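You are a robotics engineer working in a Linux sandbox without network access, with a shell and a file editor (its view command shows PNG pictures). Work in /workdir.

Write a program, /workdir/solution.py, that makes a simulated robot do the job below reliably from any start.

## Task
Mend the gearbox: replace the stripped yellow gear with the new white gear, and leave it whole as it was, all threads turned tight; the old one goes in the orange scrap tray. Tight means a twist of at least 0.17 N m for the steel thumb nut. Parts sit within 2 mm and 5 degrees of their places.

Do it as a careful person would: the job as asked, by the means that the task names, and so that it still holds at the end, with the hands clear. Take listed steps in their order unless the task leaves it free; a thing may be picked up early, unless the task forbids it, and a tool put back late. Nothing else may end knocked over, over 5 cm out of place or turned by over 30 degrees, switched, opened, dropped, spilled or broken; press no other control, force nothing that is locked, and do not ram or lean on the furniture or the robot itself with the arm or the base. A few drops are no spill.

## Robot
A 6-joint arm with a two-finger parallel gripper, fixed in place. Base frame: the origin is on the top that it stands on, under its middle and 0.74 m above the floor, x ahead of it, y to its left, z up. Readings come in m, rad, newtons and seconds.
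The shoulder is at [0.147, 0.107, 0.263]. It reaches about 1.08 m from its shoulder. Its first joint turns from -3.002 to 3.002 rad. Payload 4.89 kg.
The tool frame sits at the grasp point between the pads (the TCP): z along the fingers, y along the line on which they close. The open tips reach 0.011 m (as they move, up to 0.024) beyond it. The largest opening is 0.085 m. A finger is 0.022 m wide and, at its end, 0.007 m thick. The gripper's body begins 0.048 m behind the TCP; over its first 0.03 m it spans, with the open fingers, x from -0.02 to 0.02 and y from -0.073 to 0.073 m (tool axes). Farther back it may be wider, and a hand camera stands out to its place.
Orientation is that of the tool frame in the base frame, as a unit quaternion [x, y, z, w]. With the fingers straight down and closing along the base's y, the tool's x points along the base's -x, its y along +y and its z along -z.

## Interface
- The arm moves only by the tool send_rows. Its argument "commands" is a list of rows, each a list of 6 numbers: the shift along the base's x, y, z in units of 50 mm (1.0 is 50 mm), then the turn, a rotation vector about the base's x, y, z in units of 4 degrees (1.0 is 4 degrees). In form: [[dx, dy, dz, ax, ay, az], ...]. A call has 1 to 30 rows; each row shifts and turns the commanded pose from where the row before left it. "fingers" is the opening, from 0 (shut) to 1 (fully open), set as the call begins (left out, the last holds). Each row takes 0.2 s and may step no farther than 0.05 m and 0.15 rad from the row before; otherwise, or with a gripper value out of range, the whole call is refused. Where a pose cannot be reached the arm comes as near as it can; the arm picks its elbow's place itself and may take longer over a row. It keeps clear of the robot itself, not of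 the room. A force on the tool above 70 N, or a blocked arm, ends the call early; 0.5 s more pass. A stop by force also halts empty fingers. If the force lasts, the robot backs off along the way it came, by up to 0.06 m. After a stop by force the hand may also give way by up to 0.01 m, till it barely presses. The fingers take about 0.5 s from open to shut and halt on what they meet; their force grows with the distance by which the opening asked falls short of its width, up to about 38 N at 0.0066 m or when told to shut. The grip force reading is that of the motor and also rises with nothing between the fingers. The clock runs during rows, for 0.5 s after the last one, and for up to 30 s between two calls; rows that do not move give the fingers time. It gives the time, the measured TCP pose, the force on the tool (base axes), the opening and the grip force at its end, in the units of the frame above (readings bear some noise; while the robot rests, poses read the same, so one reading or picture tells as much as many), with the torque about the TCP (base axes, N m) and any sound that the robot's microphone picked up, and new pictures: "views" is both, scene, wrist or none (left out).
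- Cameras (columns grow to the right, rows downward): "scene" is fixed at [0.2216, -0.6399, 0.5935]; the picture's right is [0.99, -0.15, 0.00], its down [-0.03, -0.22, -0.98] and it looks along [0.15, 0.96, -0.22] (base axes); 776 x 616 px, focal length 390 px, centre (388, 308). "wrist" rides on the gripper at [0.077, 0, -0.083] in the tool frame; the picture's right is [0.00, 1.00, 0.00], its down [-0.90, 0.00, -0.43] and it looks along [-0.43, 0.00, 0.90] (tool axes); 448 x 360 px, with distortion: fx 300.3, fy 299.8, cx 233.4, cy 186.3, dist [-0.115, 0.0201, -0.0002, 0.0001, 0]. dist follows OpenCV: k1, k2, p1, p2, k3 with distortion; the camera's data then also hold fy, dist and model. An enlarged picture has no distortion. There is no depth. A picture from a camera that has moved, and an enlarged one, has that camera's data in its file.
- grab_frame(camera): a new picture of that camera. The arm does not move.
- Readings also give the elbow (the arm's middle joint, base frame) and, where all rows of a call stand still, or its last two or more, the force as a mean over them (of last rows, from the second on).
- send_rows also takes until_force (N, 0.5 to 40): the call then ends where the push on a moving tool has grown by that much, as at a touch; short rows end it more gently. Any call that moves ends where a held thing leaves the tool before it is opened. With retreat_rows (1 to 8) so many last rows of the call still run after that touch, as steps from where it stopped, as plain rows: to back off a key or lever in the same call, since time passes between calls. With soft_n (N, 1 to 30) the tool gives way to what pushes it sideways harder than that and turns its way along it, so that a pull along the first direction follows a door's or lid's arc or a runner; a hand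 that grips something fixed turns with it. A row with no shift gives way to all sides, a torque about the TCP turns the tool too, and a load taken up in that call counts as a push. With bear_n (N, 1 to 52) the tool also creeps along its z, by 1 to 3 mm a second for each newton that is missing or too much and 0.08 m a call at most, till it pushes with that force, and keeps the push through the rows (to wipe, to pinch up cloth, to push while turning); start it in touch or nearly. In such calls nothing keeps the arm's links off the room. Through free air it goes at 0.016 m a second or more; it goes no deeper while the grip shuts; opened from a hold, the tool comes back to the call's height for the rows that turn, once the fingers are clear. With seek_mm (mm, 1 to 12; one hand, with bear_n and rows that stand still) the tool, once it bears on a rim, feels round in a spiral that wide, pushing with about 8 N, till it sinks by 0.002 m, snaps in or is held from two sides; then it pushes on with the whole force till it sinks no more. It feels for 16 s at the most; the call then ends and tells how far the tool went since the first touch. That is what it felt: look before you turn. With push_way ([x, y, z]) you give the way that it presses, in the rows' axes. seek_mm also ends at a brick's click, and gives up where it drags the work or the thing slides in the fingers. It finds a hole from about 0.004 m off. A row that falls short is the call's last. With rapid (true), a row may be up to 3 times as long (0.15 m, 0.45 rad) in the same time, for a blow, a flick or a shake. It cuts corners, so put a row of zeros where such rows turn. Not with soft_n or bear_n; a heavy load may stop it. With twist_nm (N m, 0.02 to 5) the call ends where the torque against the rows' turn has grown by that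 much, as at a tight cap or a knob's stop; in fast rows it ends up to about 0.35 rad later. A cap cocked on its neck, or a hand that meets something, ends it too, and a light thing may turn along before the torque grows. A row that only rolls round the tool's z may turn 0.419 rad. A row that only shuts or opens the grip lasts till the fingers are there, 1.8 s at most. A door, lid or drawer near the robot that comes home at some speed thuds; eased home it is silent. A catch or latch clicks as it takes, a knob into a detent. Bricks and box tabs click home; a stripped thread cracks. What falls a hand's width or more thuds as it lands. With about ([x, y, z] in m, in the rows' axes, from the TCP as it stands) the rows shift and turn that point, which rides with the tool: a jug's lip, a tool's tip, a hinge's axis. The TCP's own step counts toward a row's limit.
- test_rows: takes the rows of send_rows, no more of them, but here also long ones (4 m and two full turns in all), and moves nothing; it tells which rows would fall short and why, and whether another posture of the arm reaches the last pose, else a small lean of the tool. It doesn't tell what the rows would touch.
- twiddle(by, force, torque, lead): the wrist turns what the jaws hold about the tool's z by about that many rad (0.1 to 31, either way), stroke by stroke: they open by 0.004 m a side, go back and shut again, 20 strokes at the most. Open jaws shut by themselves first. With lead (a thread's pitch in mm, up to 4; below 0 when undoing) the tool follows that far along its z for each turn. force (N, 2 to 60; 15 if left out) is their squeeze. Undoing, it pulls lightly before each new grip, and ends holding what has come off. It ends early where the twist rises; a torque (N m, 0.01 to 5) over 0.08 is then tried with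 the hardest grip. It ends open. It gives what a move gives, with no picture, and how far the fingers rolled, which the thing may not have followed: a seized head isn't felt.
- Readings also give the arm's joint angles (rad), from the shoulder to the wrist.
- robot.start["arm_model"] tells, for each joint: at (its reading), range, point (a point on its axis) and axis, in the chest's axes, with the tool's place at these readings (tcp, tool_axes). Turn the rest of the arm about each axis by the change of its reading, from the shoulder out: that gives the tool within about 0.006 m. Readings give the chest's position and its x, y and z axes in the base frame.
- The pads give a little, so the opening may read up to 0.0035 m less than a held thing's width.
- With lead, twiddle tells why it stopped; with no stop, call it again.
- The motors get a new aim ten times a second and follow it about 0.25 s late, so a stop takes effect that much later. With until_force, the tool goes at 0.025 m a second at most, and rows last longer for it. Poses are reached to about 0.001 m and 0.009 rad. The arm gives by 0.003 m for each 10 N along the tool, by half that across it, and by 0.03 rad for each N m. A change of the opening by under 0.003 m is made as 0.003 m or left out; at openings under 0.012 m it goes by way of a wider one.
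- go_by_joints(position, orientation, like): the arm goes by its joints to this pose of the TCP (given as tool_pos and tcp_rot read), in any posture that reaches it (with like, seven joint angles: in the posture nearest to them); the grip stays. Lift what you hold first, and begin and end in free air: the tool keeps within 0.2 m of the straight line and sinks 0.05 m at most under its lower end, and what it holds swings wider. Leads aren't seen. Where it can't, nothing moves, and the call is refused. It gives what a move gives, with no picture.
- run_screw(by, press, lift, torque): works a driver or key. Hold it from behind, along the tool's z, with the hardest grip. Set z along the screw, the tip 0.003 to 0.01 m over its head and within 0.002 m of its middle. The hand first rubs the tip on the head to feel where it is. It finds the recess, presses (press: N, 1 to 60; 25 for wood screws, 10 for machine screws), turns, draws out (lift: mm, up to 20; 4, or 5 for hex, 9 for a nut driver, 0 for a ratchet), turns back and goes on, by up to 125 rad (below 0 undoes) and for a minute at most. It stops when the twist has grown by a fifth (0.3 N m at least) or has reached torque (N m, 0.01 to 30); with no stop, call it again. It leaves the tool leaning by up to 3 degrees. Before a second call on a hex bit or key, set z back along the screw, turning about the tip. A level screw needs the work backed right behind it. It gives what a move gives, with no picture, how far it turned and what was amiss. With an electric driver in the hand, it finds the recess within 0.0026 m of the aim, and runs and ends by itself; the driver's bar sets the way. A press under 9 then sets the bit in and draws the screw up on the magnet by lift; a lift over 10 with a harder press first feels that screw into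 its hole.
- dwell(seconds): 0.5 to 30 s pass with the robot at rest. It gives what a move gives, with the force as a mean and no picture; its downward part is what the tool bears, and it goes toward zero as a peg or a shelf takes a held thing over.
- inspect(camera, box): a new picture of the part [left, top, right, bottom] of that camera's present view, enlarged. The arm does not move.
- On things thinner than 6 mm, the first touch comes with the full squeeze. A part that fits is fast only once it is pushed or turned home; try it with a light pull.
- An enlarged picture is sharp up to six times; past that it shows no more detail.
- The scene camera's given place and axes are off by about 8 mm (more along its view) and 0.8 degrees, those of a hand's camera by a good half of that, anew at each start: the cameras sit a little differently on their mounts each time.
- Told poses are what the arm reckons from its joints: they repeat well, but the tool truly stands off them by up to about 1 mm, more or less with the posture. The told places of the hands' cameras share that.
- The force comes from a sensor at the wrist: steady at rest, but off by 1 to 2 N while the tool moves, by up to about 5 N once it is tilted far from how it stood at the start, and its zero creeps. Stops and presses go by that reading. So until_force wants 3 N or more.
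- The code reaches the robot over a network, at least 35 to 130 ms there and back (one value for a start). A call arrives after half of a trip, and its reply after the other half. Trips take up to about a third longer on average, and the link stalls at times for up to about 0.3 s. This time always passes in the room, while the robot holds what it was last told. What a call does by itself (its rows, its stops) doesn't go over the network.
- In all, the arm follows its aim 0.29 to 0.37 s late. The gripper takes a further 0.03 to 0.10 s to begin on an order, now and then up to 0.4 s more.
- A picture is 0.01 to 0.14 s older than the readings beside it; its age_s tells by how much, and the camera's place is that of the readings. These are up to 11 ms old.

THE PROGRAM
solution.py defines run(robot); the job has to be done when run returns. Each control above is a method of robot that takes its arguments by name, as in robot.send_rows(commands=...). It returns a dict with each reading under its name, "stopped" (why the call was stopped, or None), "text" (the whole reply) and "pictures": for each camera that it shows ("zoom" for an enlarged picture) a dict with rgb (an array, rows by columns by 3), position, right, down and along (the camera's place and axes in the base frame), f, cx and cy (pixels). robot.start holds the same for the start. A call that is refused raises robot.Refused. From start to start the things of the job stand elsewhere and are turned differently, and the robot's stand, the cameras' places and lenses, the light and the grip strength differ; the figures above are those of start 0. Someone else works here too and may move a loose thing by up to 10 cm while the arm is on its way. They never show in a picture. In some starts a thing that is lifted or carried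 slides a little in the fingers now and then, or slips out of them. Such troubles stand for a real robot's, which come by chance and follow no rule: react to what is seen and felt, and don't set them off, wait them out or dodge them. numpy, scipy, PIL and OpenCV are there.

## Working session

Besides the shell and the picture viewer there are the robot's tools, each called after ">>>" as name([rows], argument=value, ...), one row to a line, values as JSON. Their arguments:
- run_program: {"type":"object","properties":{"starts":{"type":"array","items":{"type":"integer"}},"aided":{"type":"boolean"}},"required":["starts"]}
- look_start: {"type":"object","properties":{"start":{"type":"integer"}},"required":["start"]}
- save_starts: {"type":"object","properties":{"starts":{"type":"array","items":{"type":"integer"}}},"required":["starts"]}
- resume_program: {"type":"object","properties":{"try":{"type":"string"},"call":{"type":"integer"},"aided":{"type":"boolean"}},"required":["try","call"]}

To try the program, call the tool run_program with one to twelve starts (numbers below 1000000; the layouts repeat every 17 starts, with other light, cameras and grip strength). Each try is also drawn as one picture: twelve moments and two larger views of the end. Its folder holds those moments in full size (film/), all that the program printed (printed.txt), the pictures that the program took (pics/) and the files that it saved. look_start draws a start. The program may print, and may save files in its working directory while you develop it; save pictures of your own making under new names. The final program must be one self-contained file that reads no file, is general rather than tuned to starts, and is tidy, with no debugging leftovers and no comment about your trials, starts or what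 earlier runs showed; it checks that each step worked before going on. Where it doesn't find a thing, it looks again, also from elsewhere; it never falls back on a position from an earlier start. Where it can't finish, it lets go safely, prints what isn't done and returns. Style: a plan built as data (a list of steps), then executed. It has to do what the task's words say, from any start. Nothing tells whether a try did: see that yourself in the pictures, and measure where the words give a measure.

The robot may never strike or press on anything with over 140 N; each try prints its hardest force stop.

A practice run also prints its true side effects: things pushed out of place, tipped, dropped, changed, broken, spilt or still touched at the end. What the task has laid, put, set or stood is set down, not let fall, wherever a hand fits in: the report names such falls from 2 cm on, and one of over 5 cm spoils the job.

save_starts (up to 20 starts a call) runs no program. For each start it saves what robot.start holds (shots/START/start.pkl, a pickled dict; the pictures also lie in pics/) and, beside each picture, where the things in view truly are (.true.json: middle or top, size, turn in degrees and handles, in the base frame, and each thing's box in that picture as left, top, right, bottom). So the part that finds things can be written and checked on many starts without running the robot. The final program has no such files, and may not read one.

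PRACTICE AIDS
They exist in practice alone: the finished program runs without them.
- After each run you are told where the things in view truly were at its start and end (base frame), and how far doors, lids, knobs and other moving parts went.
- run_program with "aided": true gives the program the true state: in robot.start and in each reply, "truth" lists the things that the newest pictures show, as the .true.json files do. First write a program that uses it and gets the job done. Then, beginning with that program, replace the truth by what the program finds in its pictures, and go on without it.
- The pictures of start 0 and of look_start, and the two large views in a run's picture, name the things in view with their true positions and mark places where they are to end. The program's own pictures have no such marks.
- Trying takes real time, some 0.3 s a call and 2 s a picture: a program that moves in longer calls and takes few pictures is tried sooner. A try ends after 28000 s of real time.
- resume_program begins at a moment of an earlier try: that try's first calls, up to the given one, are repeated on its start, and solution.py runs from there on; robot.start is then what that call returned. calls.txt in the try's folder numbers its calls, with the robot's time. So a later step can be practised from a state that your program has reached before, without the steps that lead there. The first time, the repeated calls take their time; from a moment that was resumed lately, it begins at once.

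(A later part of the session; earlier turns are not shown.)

```bash
cd /workdir; cat > dev/vis0.py <<'EOF'
import numpy as np, cv2, pickle, glob
from scipy.spatial.transform import Rotation as Rot
from scipy.optimize import least_squares
np.set_printoptions(suppress=True, precision=2, linewidth=160)
class View:
    def __init__(s, path):
        d = pickle.load(open(path, 'rb')); s.d = d; p = d['pic']; s.rgb = p['rgb']
        s.p0 = np.array(p['position']) * 1e3
        s.R0 = Rot.from_matrix(np.array([p['right'], p['down'], p['along']]).T).as_matrix()
        s.f = np.array([p['f'], p.get('fy', p['f'])]); s.c = np.array([p['cx'], p['cy']]); s.k = p.get('dist', np.zeros(5))
        s.img = cv2.GaussianBlur(s.rgb.astype(np.float32), (0, 0), 0.7)
        s.fix(np.zeros(8))
    def fix(s, x):
        s.p = s.p0 + s.R0 @ x[:3]; s.R = s.R0 @ Rot.from_rotvec(np.radians(x[3:6])).as_matrix(); s.fs = 1 + x[6] / 100; s.dc = x[7]
    def project(s, P):
        q = (P - s.p) @ s.R; u = q[..., :2] / q[..., 2:]; r = (u * u).sum(-1, keepdims=True)
        return u * (1 + s.k[0] * r + s.k[1] * r * r) * s.f * s.fs + s.c + s.dc
    def sample(s, uv):
        uv = uv.astype(np.float32)
        return cv2.remap(s.img, uv[..., 0], uv[..., 1], cv2.INTER_CUBIC, borderMode=cv2.BORDER_REPLICATE)
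def match(v, P, N, rng):
    uv = v.project(P); T = np.cross(N, [0, 0, 1.])
    t = v.project(P + .1 * T) - uv; t /= np.linalg.norm(t, axis=1, keepdims=True); n = t[:, ::-1] * [1, -1]
    s = np.arange(-rng - 1, rng + 1.01, .5)
    pr = sum(v.sample(uv[:, None] + n[:, None] * s[:, None] + k * t[:, None]) for k in (-.7, 0, .7)) / 3
    g = np.linalg.norm(pr[:, 2:] - pr[:, :-2], axis=-1); s = s[1:-1]
    i = np.clip((g * np.exp(-.5 * (s / rng) ** 2)).argmax(1), 1, len(s) - 2); k = np.arange(len(P))
    a, b, c = g[k, i - 1], g[k, i], g[k, i + 1]
    o = s[i] + .5 * np.clip(.5 * (a - c) / np.minimum(a - 2 * b + c, -1e-6), -1, 1)
    h, w = v.rgb.shape[:2]
    ok = (b > 4) & (uv[:, 0] > 4) & (uv[:, 0] < w - 5) & (uv[:, 1] > 4) & (uv[:, 1] < h - 5)
    return uv + n * o[:, None], n, ok * np.minimum(b / 15, 1)
def circ(x, y, z, r, n=40):
    a = np.arange(n) * 2 * np.pi / n; N = np.c_[np.cos(a), np.sin(a), 0 * a]
    return N * r + [x, y, z], N
def rect(x, y, z, a, b, n=30, m=14):
    u = np.linspace(-.94, .94, n); w = np.linspace(-.85, .85, m); P = []; N = []
    for s in (1, -1):
        P += [np.c_[u * a, 0 * u + s * b, 0 * u], np.c_[0 * w + s * a, w * b, 0 * w]]; N += [np.tile([0, s, 0.], (n, 1)), np.tile([s, 0, 0.], (m, 1))]
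    return np.vstack(P) + [x, y, z], np.vstack(N)
def cat(L): return np.vstack([l[0] for l in L]), np.vstack([l[1] for l in L])
def draw(v, P, scale=2, col=(255, 255, 0)):
    im = cv2.resize(v.rgb, None, fx=scale, fy=scale, interpolation=cv2.INTER_CUBIC)
    for u in (v.project(P) + .5) * scale - .5:
        if np.abs(u).max() < 5000: cv2.circle(im, tuple(int(round(x * 8)) for x in u), 8, col, -1, cv2.LINE_AA, 3)
    return im
def save(name, ims, cols=2):
    h = max(i.shape[0] for i in ims); w = max(i.shape[1] for i in ims)
    W = np.zeros((h * ((len(ims) + cols - 1) // cols), w * cols, 3), np.uint8)
    for k, im in enumerate(ims): W[k // cols * h:k // cols * h + im.shape[0], k % cols * w:k % cols * w + im.shape[1]] = im
    cv2.imwrite('/workdir/v/' + name, W[..., ::-1])
EOF
cat > dev/geo1.py <<'EOF'
from vis0 import *
def model(g):
    L = [rect(0,0,g['pz'],g['pa'],g['pb']), rect(0,0,86,g['ca'],g['cb']), circ(g['B'],0,g['dz'],g['dr'],60), circ(g['B'],0,g['dz'],g['dh'],20)]
    L += [circ(s*g['nx'],0,g['nz'],g['nh'],20) for s in (1,-1)] + [circ(g['A'],0,86,g['ah'],16)]
    L += [circ(g['B']+g['hp']*np.cos(a), g['hp']*np.sin(a), g['dz'], g['hr'], 8) for a in np.arange(8)*np.pi/4]
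    L += [circ(s*g['sx'], t*g['sy'], g['sz'], g['sr'], 12) for s in (1,-1) for t in (1,-1)]
    return cat(L)
g0 = dict(pz=12,pa=96,pb=42,ca=74,cb=15,B=19,dz=96,dr=17,dh=5.2,nx=60,nz=100,nh=3.2,A=-11,ah=3.4,hp=12,hr=1.2,sx=87,sy=33,sz=13,sr=3)
keys = list(g0)
import sys
for st in sys.argv[1:]:
    V = [View(f'../runs/008_start{st}/cal{k}{z}.pkl') for k in range(3, 9) for z in ('', 'z')]
    c0 = np.array([545, 95, 0, 0.]) if st != '27' else np.array([95, -495, 0, -90.])
    # coarse from the red disc
    obs = []
    for v in V[::2]:
        r = v.img; m = ((r[..., 0] > 1.7 * r[..., 1]) & (r[..., 0] > 60) & (r[...,2] > .6*r[...,1])).astype(np.uint8)
        n, lab, S, C = cv2.connectedComponentsWithStats(m); obs.append(C[1 + S[1:, 4].argmax()])
    def place(x, P): return Rot.from_euler('z', c0[3] + x[11], degrees=True).apply(P) + c0[:3] + x[8:11]
    def r0(x):
        for v in V: v.fix(x[:8])
        return np.r_[np.concatenate([v.project(place(x, np.array([[19, 0, 92.5]])))[0] - o for v, o in zip(V[::2], obs)]), x[:3] / 5, x[3:6] / .4, x[6:8] * 100, x[8:]]
    x = np.r_[least_squares(r0, np.zeros(12)).x, [g0[k] for k in keys]]
    def pts(x):
        P, N = model(dict(zip(keys, x[12:]))); return place(x, P), Rot.from_euler('z', c0[3] + x[11], degrees=True).apply(N)
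    for it, rng in enumerate((6, 5, 4, 3, 2, 2, 1.5)):
        for v in V: v.fix(x[:8])
        M = [match(v, *pts(x), rng) for v in V]
        def res(x):
            P, _ = pts(x); out = []
            for v, (e, n, w) in zip(V, M):
                v.fix(x[:8]); out.append(((v.project(P) - e) * n).sum(1) * w)
            return np.r_[np.concatenate(out), (x[12:] - [g0[k] for k in keys]) * (5 if it < 2 else .1), x[6] * 100, (x[7] + .5) * (100 if it < 4 else 0)]
        s = least_squares(res, x, loss='cauchy', f_scale=rng / 5, max_nfev=12); x = s.x
    print(st, 'fix', x[:8], 'pose', x[8:12], 'med', np.median(np.abs(s.fun[s.fun != 0]))); print('  ', {k: round(float(a), 2) for k, a in zip(keys, x[12:])})
    pickle.dump(x[:8], open(f'fix{st}.pkl', 'wb'))
    for v in V: v.fix(x[:8])
    save('a.png', [draw(v, pts(x)[0], 1.5) for v in (V[1], V[3], V[5], V[7], V[8], V[10])], 3)
EOF
cd dev; time python3 geo1.py 1 4 5 7 27 15
```

```text
1 fix [-3.27  2.86  4.13  0.92  0.34 -0.11  0.65 -0.42] pose [ 0.14 -0.92  0.71  0.02] med 0.26945041411779347
   {'pz': 16.56, 'pa': 94.03, 'pb': 41.28, 'ca': 73.42, 'cb': 14.91, 'B': 18.79, 'dz': 95.92, 'dr': 16.83, 'dh': 3.54, 'nx': 59.49, 'nz': 99.97, 'nh': 3.2, 'A': -12.05, 'ah': 2.41, 'hp': 11.92, 'hr': 0.99, 'sx': 87.39, 'sy': 32.42, 'sz': 13.99, 'sr': 0.01}
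4 fix [-6.21  1.68  2.33 -0.52 -0.44 -0.09  0.   -0.43] pose [ 0.4   0.08 -0.11  0.17] med 0.30109927198418585
   {'pz': 14.18, 'pa': 96.11, 'pb': 41.39, 'ca': 74.08, 'cb': 15.03, 'B': 18.97, 'dz': 95.75, 'dr': 16.97, 'dh': 3.56, 'nx': 59.95, 'nz': 99.98, 'nh': 3.24, 'A': -12.14, 'ah': 2.42, 'hp': 12.01, 'hr': 0.99, 'sx': 86.06, 'sy': 30.96, 'sz': 16.71, 'sr': 2.04}
5 fix [-2.81 -1.6  -0.69  0.04 -0.17 -0.25  0.   -0.34] pose [ 0.1  -0.94 -0.47  0.17] med 0.23057010976723769
   {'pz': 14.98, 'pa': 95.77, 'pb': 41.97, 'ca': 74.5, 'cb': 15.12, 'B': 19.1, 'dz': 96.08, 'dr': 17.08, 'dh': 3.55, 'nx': 60.29, 'nz': 100.22, 'nh': 3.25, 'A': -12.16, 'ah': 2.46, 'hp': 12.07, 'hr': 1.0, 'sx': 86.58, 'sy': 31.29, 'sz': 16.45, 'sr': 2.01}
7 fix [-3.65  1.69  3.68 -0.43 -0.19  0.03 -0.   -0.46] pose [-0.26 -0.43  0.14  0.1 ] med 0.24455398165664716
   {'pz': 16.7, 'pa': 94.35, 'pb': 41.45, 'ca': 73.8, 'cb': 14.98, 'B': 18.92, 'dz': 95.73, 'dr': 16.93, 'dh': 3.55, 'nx': 59.83, 'nz': 99.91, 'nh': 3.18, 'A': -10.99, 'ah': 3.38, 'hp': 11.98, 'hr': 0.97, 'sx': 85.65, 'sy': 30.88, 'sz': 17.17, 'sr': 2.02}
27 fix [-3.79  1.12  2.14  0.26  0.17  0.4  -0.   -0.47] pose [ 0.87 -0.11  0.66  0.11] med 0.28746268998610197
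   {'pz': 15.25, 'pa': 95.04, 'pb': 41.68, 'ca': 73.87, 'cb': 14.99, 'B': 18.92, 'dz': 96.01, 'dr': 16.92, 'dh': 3.62, 'nx': 59.79, 'nz': 100.12, 'nh': 3.14, 'A': -12.06, 'ah': 2.38, 'hp': 11.96, 'hr': 0.95, 'sx': 85.96, 'sy': 31.08, 'sz': 16.82, 'sr': 2.03}
15 fix [-0.93 -7.74  3.86 -0.22 -0.03  0.09 -1.04 -0.38] pose [ 0.19  0.47 -0.33  0.22] med 0.26194493362860893
   {'pz': 15.73, 'pa': 95.48, 'pb': 41.88, 'ca': 74.35, 'cb': 15.07, 'B': 19.08, 'dz': 95.86, 'dr': 17.03, 'dh': 3.58, 'nx': 60.07, 'nz': 100.12, 'nh': 3.16, 'A': -11.0, 'ah': 3.37, 'hp': 12.03, 'hr': 0.95, 'sx': 86.48, 'sy': 31.19, 'sz': 16.56, 'sr': 2.08}
real	1m3.792s
user	1m1.646s
sys	0m0.526s
```

View /workdir/v/a.png

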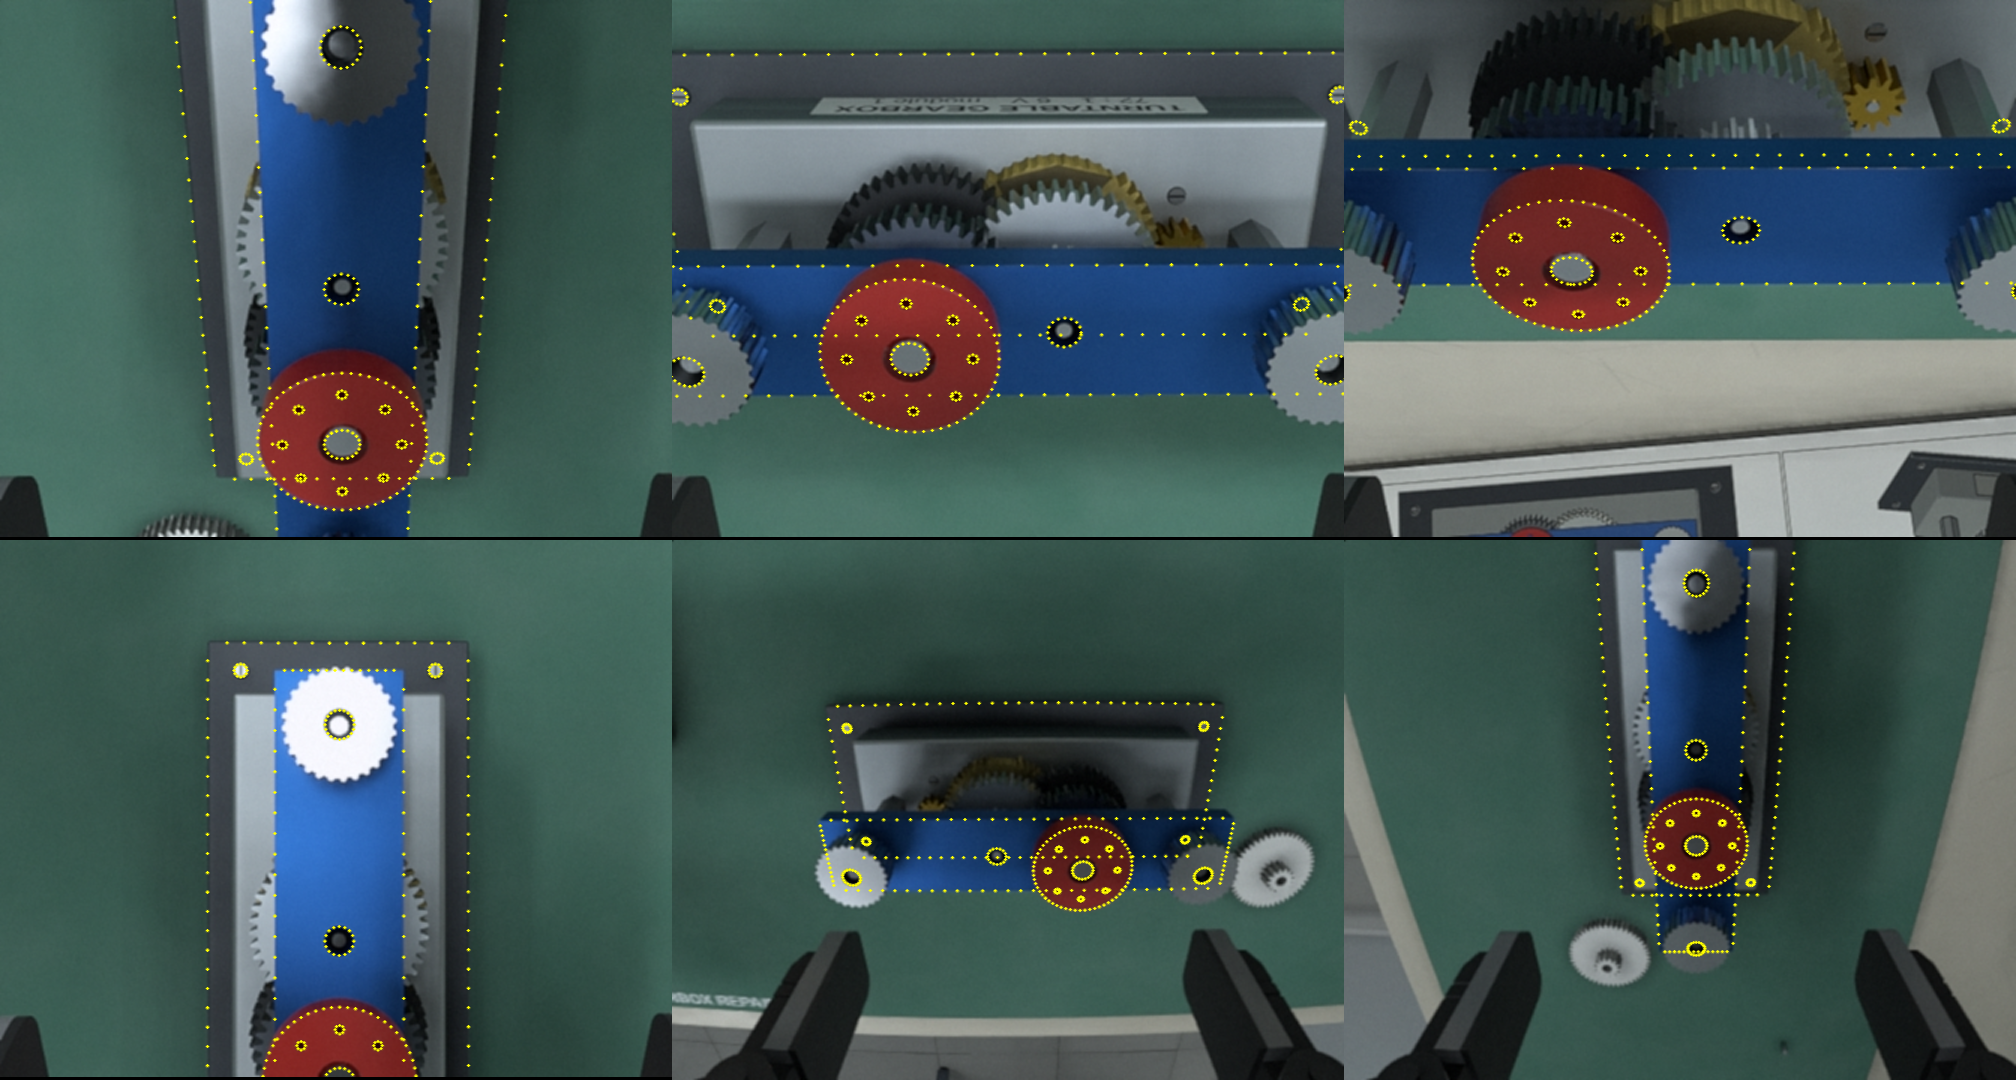

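```bash
cd /workdir; ls; ls dev runs; cat dev/base.py; cat dev/vis0.py
```

```text
dev
pics
runs
shots
solution.py
start0
v
dev:
base.py
fix1.pkl
fix15.pkl
fix27.pkl
fix4.pkl
fix5.pkl
fix7.pkl
geo1.py
mont.py
vis0.py

runs:
002_start10
004_start0
005_start0
006_start0
007_start0
008_start1
008_start15
008_start27
008_start4
008_start5
008_start7
009_start0
009_start12
009_start3
009_start6
009_start8
009_start9
import numpy as np, cv2, pickle, time
from scipy.spatial.transform import Rotation as Rot

def down(yaw, tilt=0.0):
    return Rot.from_euler('z', yaw) * Rot.from_euler('y', tilt) * Rot.from_matrix(np.diag([-1., 1., -1.]))

def reach(w):
    return 0.0105 + np.sqrt(0.05715**2 - (w/2 - 0.0049)**2) - 0.04385

class Arm:
    def __init__(s, robot):
        s.r = robot; s.last = robot.start; s.n = 0; s.sync()
    def sync(s):
        s.cp = s.pos; s.cr = s.rot
    @property
    def pos(s): return np.array(s.last['tool_pos'])
    @property
    def rot(s): return Rot.from_quat(s.last['tcp_rot'])
    def log(s, tag=''):
        l = s.last
        e = (s.rot * down(0).inv()).as_rotvec()
        print(tag, 't=%.1f' % l['clock'], 'p', np.round(s.pos*1e3,1), 'r', np.round(np.degrees(e),2), 'F', l.get('mean force', l['force']), 'M', l['moment'], 'w', l['gripper_width'], 'ff', l['finger_force'], 'stop', (l['stopped'] or '')[:150], [x for x in l['text'].split('\n') if 'sound' in x or 'hear' in x or 'seek' in x])
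    def rows(s, rows, **kw):
        s.last = s.r.send_rows(commands=[list(map(float, r)) for r in rows], **kw)
        if s.last['stopped'] or 'bear_n' in kw or 'soft_n' in kw: s.sync()
        else:
            for r in rows:
                s.cp = s.cp + np.array(r[:3]) * .05; s.cr = Rot.from_rotvec(np.radians(4) * np.array(r[3:], float)) * s.cr
        return s.last
    def move(s, p=None, R=None, step=0.04, turn=0.14, hold=1, **kw):
        d = np.zeros(3) if p is None else np.array(p) - s.cp
        w = np.zeros(3) if R is None else (R * s.cr.inv()).as_rotvec()
        n = int(max(1, np.ceil(np.linalg.norm(d) / step), np.ceil(np.linalg.norm(w) / turn)))
        rows = [np.r_[d / n / 0.05, np.degrees(w) / n / 4]] * n + [np.zeros(6)] * hold
        for i in range(0, len(rows), 30):
            s.rows(rows[i:i + 30], **kw)
            if s.last['stopped']: break
        return s.last
    def fine(s, p, R, n=4, tol=0.0002, g=0.7, verbose=False, **kw):
        s.move(p, R, **kw)
        for i in range(n):
            d = np.array(p) - s.pos; w = (R * s.rot.inv()).as_rotvec()
            if verbose: print('   fine', np.round(d*1e3,2), np.round(np.degrees(w),2))
            if np.abs(d[:2]).max() < tol and np.abs(w).max() < 0.003: break
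            s.rows([np.r_[g * d / 0.05, g * np.degrees(w) / 4], np.zeros(6)])
        s.sync_off = s.cp - s.pos
    def shot(s, name, box=None, cam='wrist'):
        if box is None:
            r = s.r.grab_frame(camera=cam); p = r['pictures'][cam]
        else:
            r = s.r.inspect(camera=cam, box=[int(b) for b in box]); p = r['pictures']['zoom']
        pickle.dump({'pic': p, 'pos': s.pos, 'quat': s.last['tcp_rot'], 'truth': r.get('truth'), 'w': s.last['gripper_width']}, open(name + '.pkl', 'wb'))
        cv2.imwrite(name + '.png', p['rgb'][..., ::-1])
        return p
import numpy as np, cv2, pickle, glob
from scipy.spatial.transform import Rotation as Rot
from scipy.optimize import least_squares
np.set_printoptions(suppress=True, precision=2, linewidth=160)
class View:
        d = pickle.load(open(path, 'rb')); s.d = d; p = d['pic']; s.rgb = p['rgb']
        s.p0 = np.array(p['position']) * 1e3
        s.R0 = Rot.from_matrix(np.array([p['right'], p['down'], p['along']]).T).as_matrix()
        s.f = np.array([p['f'], p.get('fy', p['f'])]); s.c = np.array([p['cx'], p['cy']]); s.k = p.get('dist', np.zeros(5))
        s.img = cv2.GaussianBlur(s.rgb.astype(np.float32), (0, 0), 0.7)
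        s.fix(np.zeros(8))
    def fix(s, x):
        s.p = s.p0 + s.R0 @ x[:3]; s.R = s.R0 @ Rot.from_rotvec(np.radians(x[3:6])).as_matrix(); s.fs = 1 + x[6] / 100; s.dc = x[7]
    def project(s, P):
        q = (P - s.p) @ s.R; u = q[..., :2] / q[..., 2:]; r = (u * u).sum(-1, keepdims=True)
        return u * (1 + s.k[0] * r + s.k[1] * r * r) * s.f * s.fs + s.c + s.dc
    def sample(s, uv):
        uv = uv.astype(np.float32)
        return cv2.remap(s.img, uv[..., 0], uv[..., 1], cv2.INTER_CUBIC, borderMode=cv2.BORDER_REPLICATE)
def match(v, P, N, rng):
    uv = v.project(P); T = np.cross(N, [0, 0, 1.])
    t = v.project(P + .1 * T) - uv; t /= np.linalg.norm(t, axis=1, keepdims=True); n = t[:, ::-1] * [1, -1]
    s = np.arange(-rng - 1, rng + 1.01, .5)
    pr = sum(v.sample(uv[:, None] + n[:, None] * s[:, None] + k * t[:, None]) for k in (-.7, 0, .7)) / 3
    g = np.linalg.norm(pr[:, 2:] - pr[:, :-2], axis=-1); s = s[1:-1]
    i = np.clip((g * np.exp(-.5 * (s / rng) ** 2)).argmax(1), 1, len(s) - 2); k = np.arange(len(P))
    a, b, c = g[k, i - 1], g[k, i], g[k, i + 1]
    o = s[i] + .5 * np.clip(.5 * (a - c) / np.minimum(a - 2 * b + c, -1e-6), -1, 1)
    h, w = v.rgb.shape[:2]
    ok = (b > 4) & (uv[:, 0] > 4) & (uv[:, 0] < w - 5) & (uv[:, 1] > 4) & (uv[:, 1] < h - 5)
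    return uv + n * o[:, None], n, ok * np.minimum(b / 15, 1)
def circ(x, y, z, r, n=40):
    a = np.arange(n) * 2 * np.pi / n; N = np.c_[np.cos(a), np.sin(a), 0 * a]
    return N * r + [x, y, z], N
def rect(x, y, z, a, b, n=30, m=14):
    u = np.linspace(-.94, .94, n); w = np.linspace(-.85, .85, m); P = []; N = []
    for s in (1, -1):
        P += [np.c_[u * a, 0 * u + s * b, 0 * u], np.c_[0 * w + s * a, w * b, 0 * w]]; N += [np.tile([0, s, 0.], (n, 1)), np.tile([s, 0, 0.], (m, 1))]
    return np.vstack(P) + [x, y, z], np.vstack(N)
def cat(L): return np.vstack([l[0] for l in L]), np.vstack([l[1] for l in L])
def draw(v, P, scale=2, col=(255, 255, 0)):
    im = cv2.resize(v.rgb, None, fx=scale, fy=scale, interpolation=cv2.INTER_CUBIC)
    for u in (v.project(P) + .5) * scale - .5:
        if np.abs(u).max() < 5000: cv2.circle(im, tuple(int(round(x * 8)) for x in u), 8, col, -1, cv2.LINE_AA, 3)
    return im
def save(name, ims, cols=2):
    h = max(i.shape[0] for i in ims); w = max(i.shape[1] for i in ims)
    W = np.zeros((h * ((len(ims) + cols - 1) // cols), w * cols, 3), np.uint8)
    for k, im in enumerate(ims): W[k // cols * h:k // cols * h + im.shape[0], k % cols * w:k % cols * w + im.shape[1]] = im
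    cv2.imwrite('/workdir/v/' + name, W[..., ::-1])
```

```bash
cd /workdir; cat dev/geo1.py; cat solution.py
```

```text
from vis0 import *
def model(g):
    L = [rect(0,0,g['pz'],g['pa'],g['pb']), rect(0,0,86,g['ca'],g['cb']), circ(g['B'],0,g['dz'],g['dr'],60), circ(g['B'],0,g['dz'],g['dh'],20)]
    L += [circ(s*g['nx'],0,g['nz'],g['nh'],20) for s in (1,-1)] + [circ(g['A'],0,86,g['ah'],16)]
    L += [circ(g['B']+g['hp']*np.cos(a), g['hp']*np.sin(a), g['dz'], g['hr'], 8) for a in np.arange(8)*np.pi/4]
    L += [circ(s*g['sx'], t*g['sy'], g['sz'], g['sr'], 12) for s in (1,-1) for t in (1,-1)]
    return cat(L)
g0 = dict(pz=12,pa=96,pb=42,ca=74,cb=15,B=19,dz=96,dr=17,dh=5.2,nx=60,nz=100,nh=3.2,A=-11,ah=3.4,hp=12,hr=1.2,sx=87,sy=33,sz=13,sr=3)
keys = list(g0)
import sys
for st in sys.argv[1:]:
    V = [View(f'../runs/008_start{st}/cal{k}{z}.pkl') for k in range(3, 9) for z in ('', 'z')]
    c0 = np.array([545, 95, 0, 0.]) if st != '27' else np.array([95, -495, 0, -90.])
    # coarse from the red disc
    obs = []
    for v in V[::2]:
        r = v.img; m = ((r[..., 0] > 1.7 * r[..., 1]) & (r[..., 0] > 60) & (r[...,2] > .6*r[...,1])).astype(np.uint8)
        n, lab, S, C = cv2.connectedComponentsWithStats(m); obs.append(C[1 + S[1:, 4].argmax()])
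    def place(x, P): return Rot.from_euler('z', c0[3] + x[11], degrees=True).apply(P) + c0[:3] + x[8:11]
    def r0(x):
        for v in V: v.fix(x[:8])
        return np.r_[np.concatenate([v.project(place(x, np.array([[19, 0, 92.5]])))[0] - o for v, o in zip(V[::2], obs)]), x[:3] / 5, x[3:6] / .4, x[6:8] * 100, x[8:]]
    x = np.r_[least_squares(r0, np.zeros(12)).x, [g0[k] for k in keys]]
    def pts(x):
        P, N = model(dict(zip(keys, x[12:]))); return place(x, P), Rot.from_euler('z', c0[3] + x[11], degrees=True).apply(N)
    for it, rng in enumerate((6, 5, 4, 3, 2, 2, 1.5)):
        for v in V: v.fix(x[:8])
        M = [match(v, *pts(x), rng) for v in V]
        def res(x):
            P, _ = pts(x); out = []
            for v, (e, n, w) in zip(V, M):
                v.fix(x[:8]); out.append(((v.project(P) - e) * n).sum(1) * w)
            return np.r_[np.concatenate(out), (x[12:] - [g0[k] for k in keys]) * (5 if it < 2 else .1), x[6] * 100, (x[7] + .5) * (100 if it < 4 else 0)]
        s = least_squares(res, x, loss='cauchy', f_scale=rng / 5, max_nfev=12); x = s.x
    print(st, 'fix', x[:8], 'pose', x[8:12], 'med', np.median(np.abs(s.fun[s.fun != 0]))); print('  ', {k: round(float(a), 2) for k, a in zip(keys, x[12:])})
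    pickle.dump(x[:8], open(f'fix{st}.pkl', 'wb'))
    for v in V: v.fix(x[:8])
    save('a.png', [draw(v, pts(x)[0], 1.5) for v in (V[1], V[3], V[5], V[7], V[8], V[10])], 3)
import numpy as np, cv2, pickle, time
from scipy.spatial.transform import Rotation as Rot

def down(yaw, tilt=0.0):
    return Rot.from_euler('z', yaw) * Rot.from_euler('y', tilt) * Rot.from_matrix(np.diag([-1., 1., -1.]))

def reach(w):
    return 0.0105 + np.sqrt(0.05715**2 - (w/2 - 0.0049)**2) - 0.04385

class Arm:
    def __init__(s, robot):
        s.r = robot; s.last = robot.start; s.n = 0; s.sync()
    def sync(s):
        s.cp = s.pos; s.cr = s.rot
    @property
    def pos(s): return np.array(s.last['tool_pos'])
    @property
    def rot(s): return Rot.from_quat(s.last['tcp_rot'])
    def log(s, tag=''):
        l = s.last
        e = (s.rot * down(0).inv()).as_rotvec()
        print(tag, 't=%.1f' % l['clock'], 'p', np.round(s.pos*1e3,1), 'r', np.round(np.degrees(e),2), 'F', l.get('mean force', l['force']), 'M', l['moment'], 'w', l['gripper_width'], 'ff', l['finger_force'], 'stop', (l['stopped'] or '')[:150], [x for x in l['text'].split('\n') if 'sound' in x or 'hear' in x or 'seek' in x])
    def rows(s, rows, **kw):
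        s.last = s.r.send_rows(commands=[list(map(float, r)) for r in rows], **kw)
        if s.last['stopped'] or 'bear_n' in kw or 'soft_n' in kw: s.sync()
        else:
            for r in rows:
                s.cp = s.cp + np.array(r[:3]) * .05; s.cr = Rot.from_rotvec(np.radians(4) * np.array(r[3:], float)) * s.cr
        return s.last
    def move(s, p=None, R=None, step=0.04, turn=0.14, hold=1, **kw):
        d = np.zeros(3) if p is None else np.array(p) - s.cp
        w = np.zeros(3) if R is None else (R * s.cr.inv()).as_rotvec()
        n = int(max(1, np.ceil(np.linalg.norm(d) / step), np.ceil(np.linalg.norm(w) / turn)))
        rows = [np.r_[d / n / 0.05, np.degrees(w) / n / 4]] * n + [np.zeros(6)] * hold
        for i in range(0, len(rows), 30):
            s.rows(rows[i:i + 30], **kw)
            if s.last['stopped']: break
        return s.last
    def fine(s, p, R, n=4, tol=0.0002, g=0.7, verbose=False, **kw):
        s.move(p, R, **kw)
        for i in range(n):
            d = np.array(p) - s.pos; w = (R * s.rot.inv()).as_rotvec()
            if verbose: print('   fine', np.round(d*1e3,2), np.round(np.degrees(w),2))
            if np.abs(d[:2]).max() < tol and np.abs(w).max() < 0.003: break
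            s.rows([np.r_[g * d / 0.05, g * np.degrees(w) / 4], np.zeros(6)])
        s.sync_off = s.cp - s.pos
    def shot(s, name, box=None, cam='wrist'):
        if box is None:
            r = s.r.grab_frame(camera=cam); p = r['pictures'][cam]
        else:
            r = s.r.inspect(camera=cam, box=[int(b) for b in box]); p = r['pictures']['zoom']
        pickle.dump({'pic': p, 'pos': s.pos, 'quat': s.last['tcp_rot'], 'truth': r.get('truth'), 'w': s.last['gripper_width']}, open(name + '.pkl', 'wb'))
        cv2.imwrite(name + '.png', p['rgb'][..., ::-1])
        return p

class Lost(Exception): pass
NAMES = dict(disc='red output disc', nut0='steel thumb nut', nut1='steel thumb nut', cover='blue gear cover', steel='steel output gear', alu='aluminium gear', black='black gear', yellow='stripped yellow gear', white='new white gear')
# x, bottom z, diameter, height, tip over bottom
G = dict(disc=(.019,.087,.034,.009,.002), nut0=(-.06,.086,.024,.014,.003), nut1=(.06,.086,.024,.014,.003), cover=(0,.078,.03,.008,.001), steel=(.019,.068,.039,.027,.0015), alu=(-.011,.059,.043,.018,.0015), black=(.019,.05,.045,.018,.0015), yellow=(-.011,.041,.047,.018,.0015), white=(-.011,.041,.047,.018,.0015))
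PARK = dict(disc=(.02,-.09), nut0=(-.045,-.085), nut1=(.07,-.135), cover=(-.17,-.075), steel=(.01,-.15), alu=(-.06,-.15), black=(-.14,-.145), yellow=(-.24,.07))
def run(robot):
    a = Arm(robot)
    np.set_printoptions(suppress=True)
    c = np.array([.545,.095,0]); Z = np.array([0,0,1.])
    cnt = [0]
    def shot(n, box=None):
        cnt[0] += 1; return a.shot('%03d_%s' % (cnt[0], n), box)
    def truth(name, near):
        r = robot.grab_frame(camera='wrist'); T = r['truth']
        L = [t for t in T if t['name'] == name]
        if not L:
            L = [t for t in robot.grab_frame(camera='scene')['truth'] if t['name'] == name]
        return min(L, key=lambda t: np.linalg.norm(np.array(t['centre'])[:2] - near[:2]))
    def chk():
        if a.last['gripper_width'] < 0.012 or 'left' in (a.last['stopped'] or ''):
            a.log('LOST'); print(a.last['text']); raise Lost()
    def carry(p, **k):
        a.move(p, down(0), **k); chk()
    def pick(n, p, zb):
        d, tip = G[n][2], G[n][4]
        a.move(a.cp * [1,1,0] + [0,0,.15]); a.move([p[0], p[1], .15], down(0), fingers=(d+.016)/.085)
        if zb < .03:
            a.move([p[0], p[1], .09]); shot(n + '_lying', [163,130,303,242])
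            t = truth(NAMES[n], p); print('lying', t); p = t['centre']
        a.move([p[0], p[1], zb + tip + reach(d)], down(0), hold=2)
        a.rows([[0]*6]*4, fingers=0); a.log('grip ' + n)
    def setdown(n, p):
        d, tip = G[n][2], G[n][4]
        z = .008 + tip + reach(d) + (.004 if n == 'yellow' else 0)
        carry(a.cp * [1,1,0] + [0,0,max(a.cp[2], .13)], step=.02); shot(n + '_hand', [143,170,323,314])
        carry([p[0], p[1], a.cp[2]], step=.02); shot(n + '_hand', [143,170,323,314])
        carry([p[0], p[1], z + .006], step=.02)
        a.rows([[0,0,-0.02,0,0,0]]*25, until_force=4); a.log('touch %s expected %.1f' % (n, z*1e3))
        a.rows([[0]*6]*3, fingers=min(1,(d+0.012)/0.085))
        a.move(a.cp + [0,0,.06])
    def landed(n, p):
        a.rows([[0]*6]*5, fingers=1); shot(n + '_lost')
        t = truth(NAMES[n], a.pos); print('LANDED', n, t)
        if t['tilt'] > 3 or t['foot_top_z'][0] > .012: raise RuntimeError('not flat')
        return np.array(t['centre'])
    def stroke(sign, rad=5.6):
        n = int(np.ceil(rad / .41))
        a.rows([[0]*6]*2 + [[0,0,sign*rad/n/2/np.pi*.001/.05,0,0,sign*np.degrees(rad/n)/4]]*n, fingers=0, **({} if sign > 0 else dict(twist_nm=0.12))); a.log(' turn')
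        if a.last['stopped']: return False
        a.rows([[0]*6]*2 + [[0,0,0,0,0,-sign*np.degrees(rad/n)/4]]*n, fingers=.034/.085)
        return True
    where = {}
    for n in ('disc','nut0','nut1','cover','steel','alu','black','yellow'):
        h = np.array(truth('gearbox housing', c)['centre']) * [1,1,0] if n != 'disc' else c
        p = h + [G[n][0],0,0]
        if 'nut' in n:
            a.move(a.cp * [1,1,0] + [0,0,.15]); a.move(p + .15*Z, down(0), fingers=.036/.085)
            a.move(None, down(-1.4)); a.move(None, down(-2.85))
            a.move(p + (.089 + reach(.024))*Z); a.log('nut')
            for i in range(6): stroke(1)
            for i in range(3):
                a.last = robot.twiddle(by=-15, force=30, lead=-1.0); a.log('tw'); print(a.last['text'].split('\n')[-3:]); a.sync()
                if a.last['finger_force']>5: break
            a.move(a.cp + [0,0,.01])
        else: pick(n, p, G[n][1])
        for k in range(4):
            try:
                setdown(n, c + [*PARK[n], 0]); break
            except Lost:
                q = landed(n, p); pick(n, q, .008)
        where[n] = c + [*PARK[n], 0]
    a.move([.545,.095,.15], down(0), fingers=1); shot('bare'); shot('barez', [113,90,353,282])
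    where['white'] = np.array([t for t in robot.start['truth'] if t['name'] == 'new white gear'][0]['centre'])
    for n in ('white','black','alu','steel','cover','nut0','nut1','disc'):
      for k in range(4):
        try:
            x, zb, d, H, tip = G[n]
            pick(n, where[n], .008)
            carry(a.cp * [1,1,0] + [0,0,.135], step=.02)
            carry(c + [x,0,.135], step=.02); shot(n + '_over'); shot(n + '_overz', [143,120,323,264]); shot(n + '_hand', [143,170,323,314])
            h = np.array(truth('gearbox housing', c)['centre']) * [1,1,0]
            t = np.array(truth(NAMES[n], a.pos)['centre']); off = (t - a.pos) * [1,1,0]; print('off', off, h)
            p = h + [x,0,0] - off * (np.abs(off) > .0011)
            top = dict(white=.084, black=.086, alu=.084, steel=.086, cover=.097, nut0=.097, nut1=.097, disc=.095)[n]
            o = tip + reach(d)
            def trial(dx, dy, yaw, keep=False):
                print('TRIAL', n, dx, dy, yaw)
                a.move(p + [dx,dy,top+o+.014], down(np.radians(yaw))); chk()
                a.move(p + [dx,dy,top+o+.004]); a.log(' hover')
                a.move(p + [dx,dy,top+o-.007], step=0.001, hold=2, until_force=6); a.log(' in')
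                if not a.last['stopped']:
                    a.move(p + [dx,dy,zb+o-.004], step=0.002, hold=0, until_force=6); a.log(' home %.1f' % ((zb+o)*1e3))
                chk()
                if not keep: a.move(a.cp * [1,1,0] + [0,0,top+o+.014], step=0.005); chk()
            if n == 'white':
                for y in (0, 2, 4, 6): trial(0, 0, y)
                for e in (0.001, -0.001, 0.002, -0.002): trial(0, e, 0)
                for e in (0.001, -0.001, 0.002, -0.002): trial(e, 0, 0)
                p = np.array(truth('gearbox housing', c)['centre']) * [1,1,0] + [x,0,0]
            elif n in ('black', 'steel', 'disc'):
                for y in (3, 6): trial(0, 0, y)
            trial(0, 0, 0, True)
            if 'nut' in n:
                for i in range(5):
                    a.last = robot.twiddle(by=15, force=20, lead=1.0, torque=.25); a.log('tw'); print(a.last['text'].split('\n')[-3:]); a.sync()
                    print(truth(NAMES[n], a.pos))
                    if a.last['stopped']: break
            a.rows([[0]*6]*3, fingers=min(1,(d+0.012)/0.085)); shot(n + '_placed'); print(truth(NAMES[n], a.pos))
            a.move(a.cp * [1,1,0] + [0,0,.15])
            break
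        except Lost:
            where[n] = landed(n, c)
```

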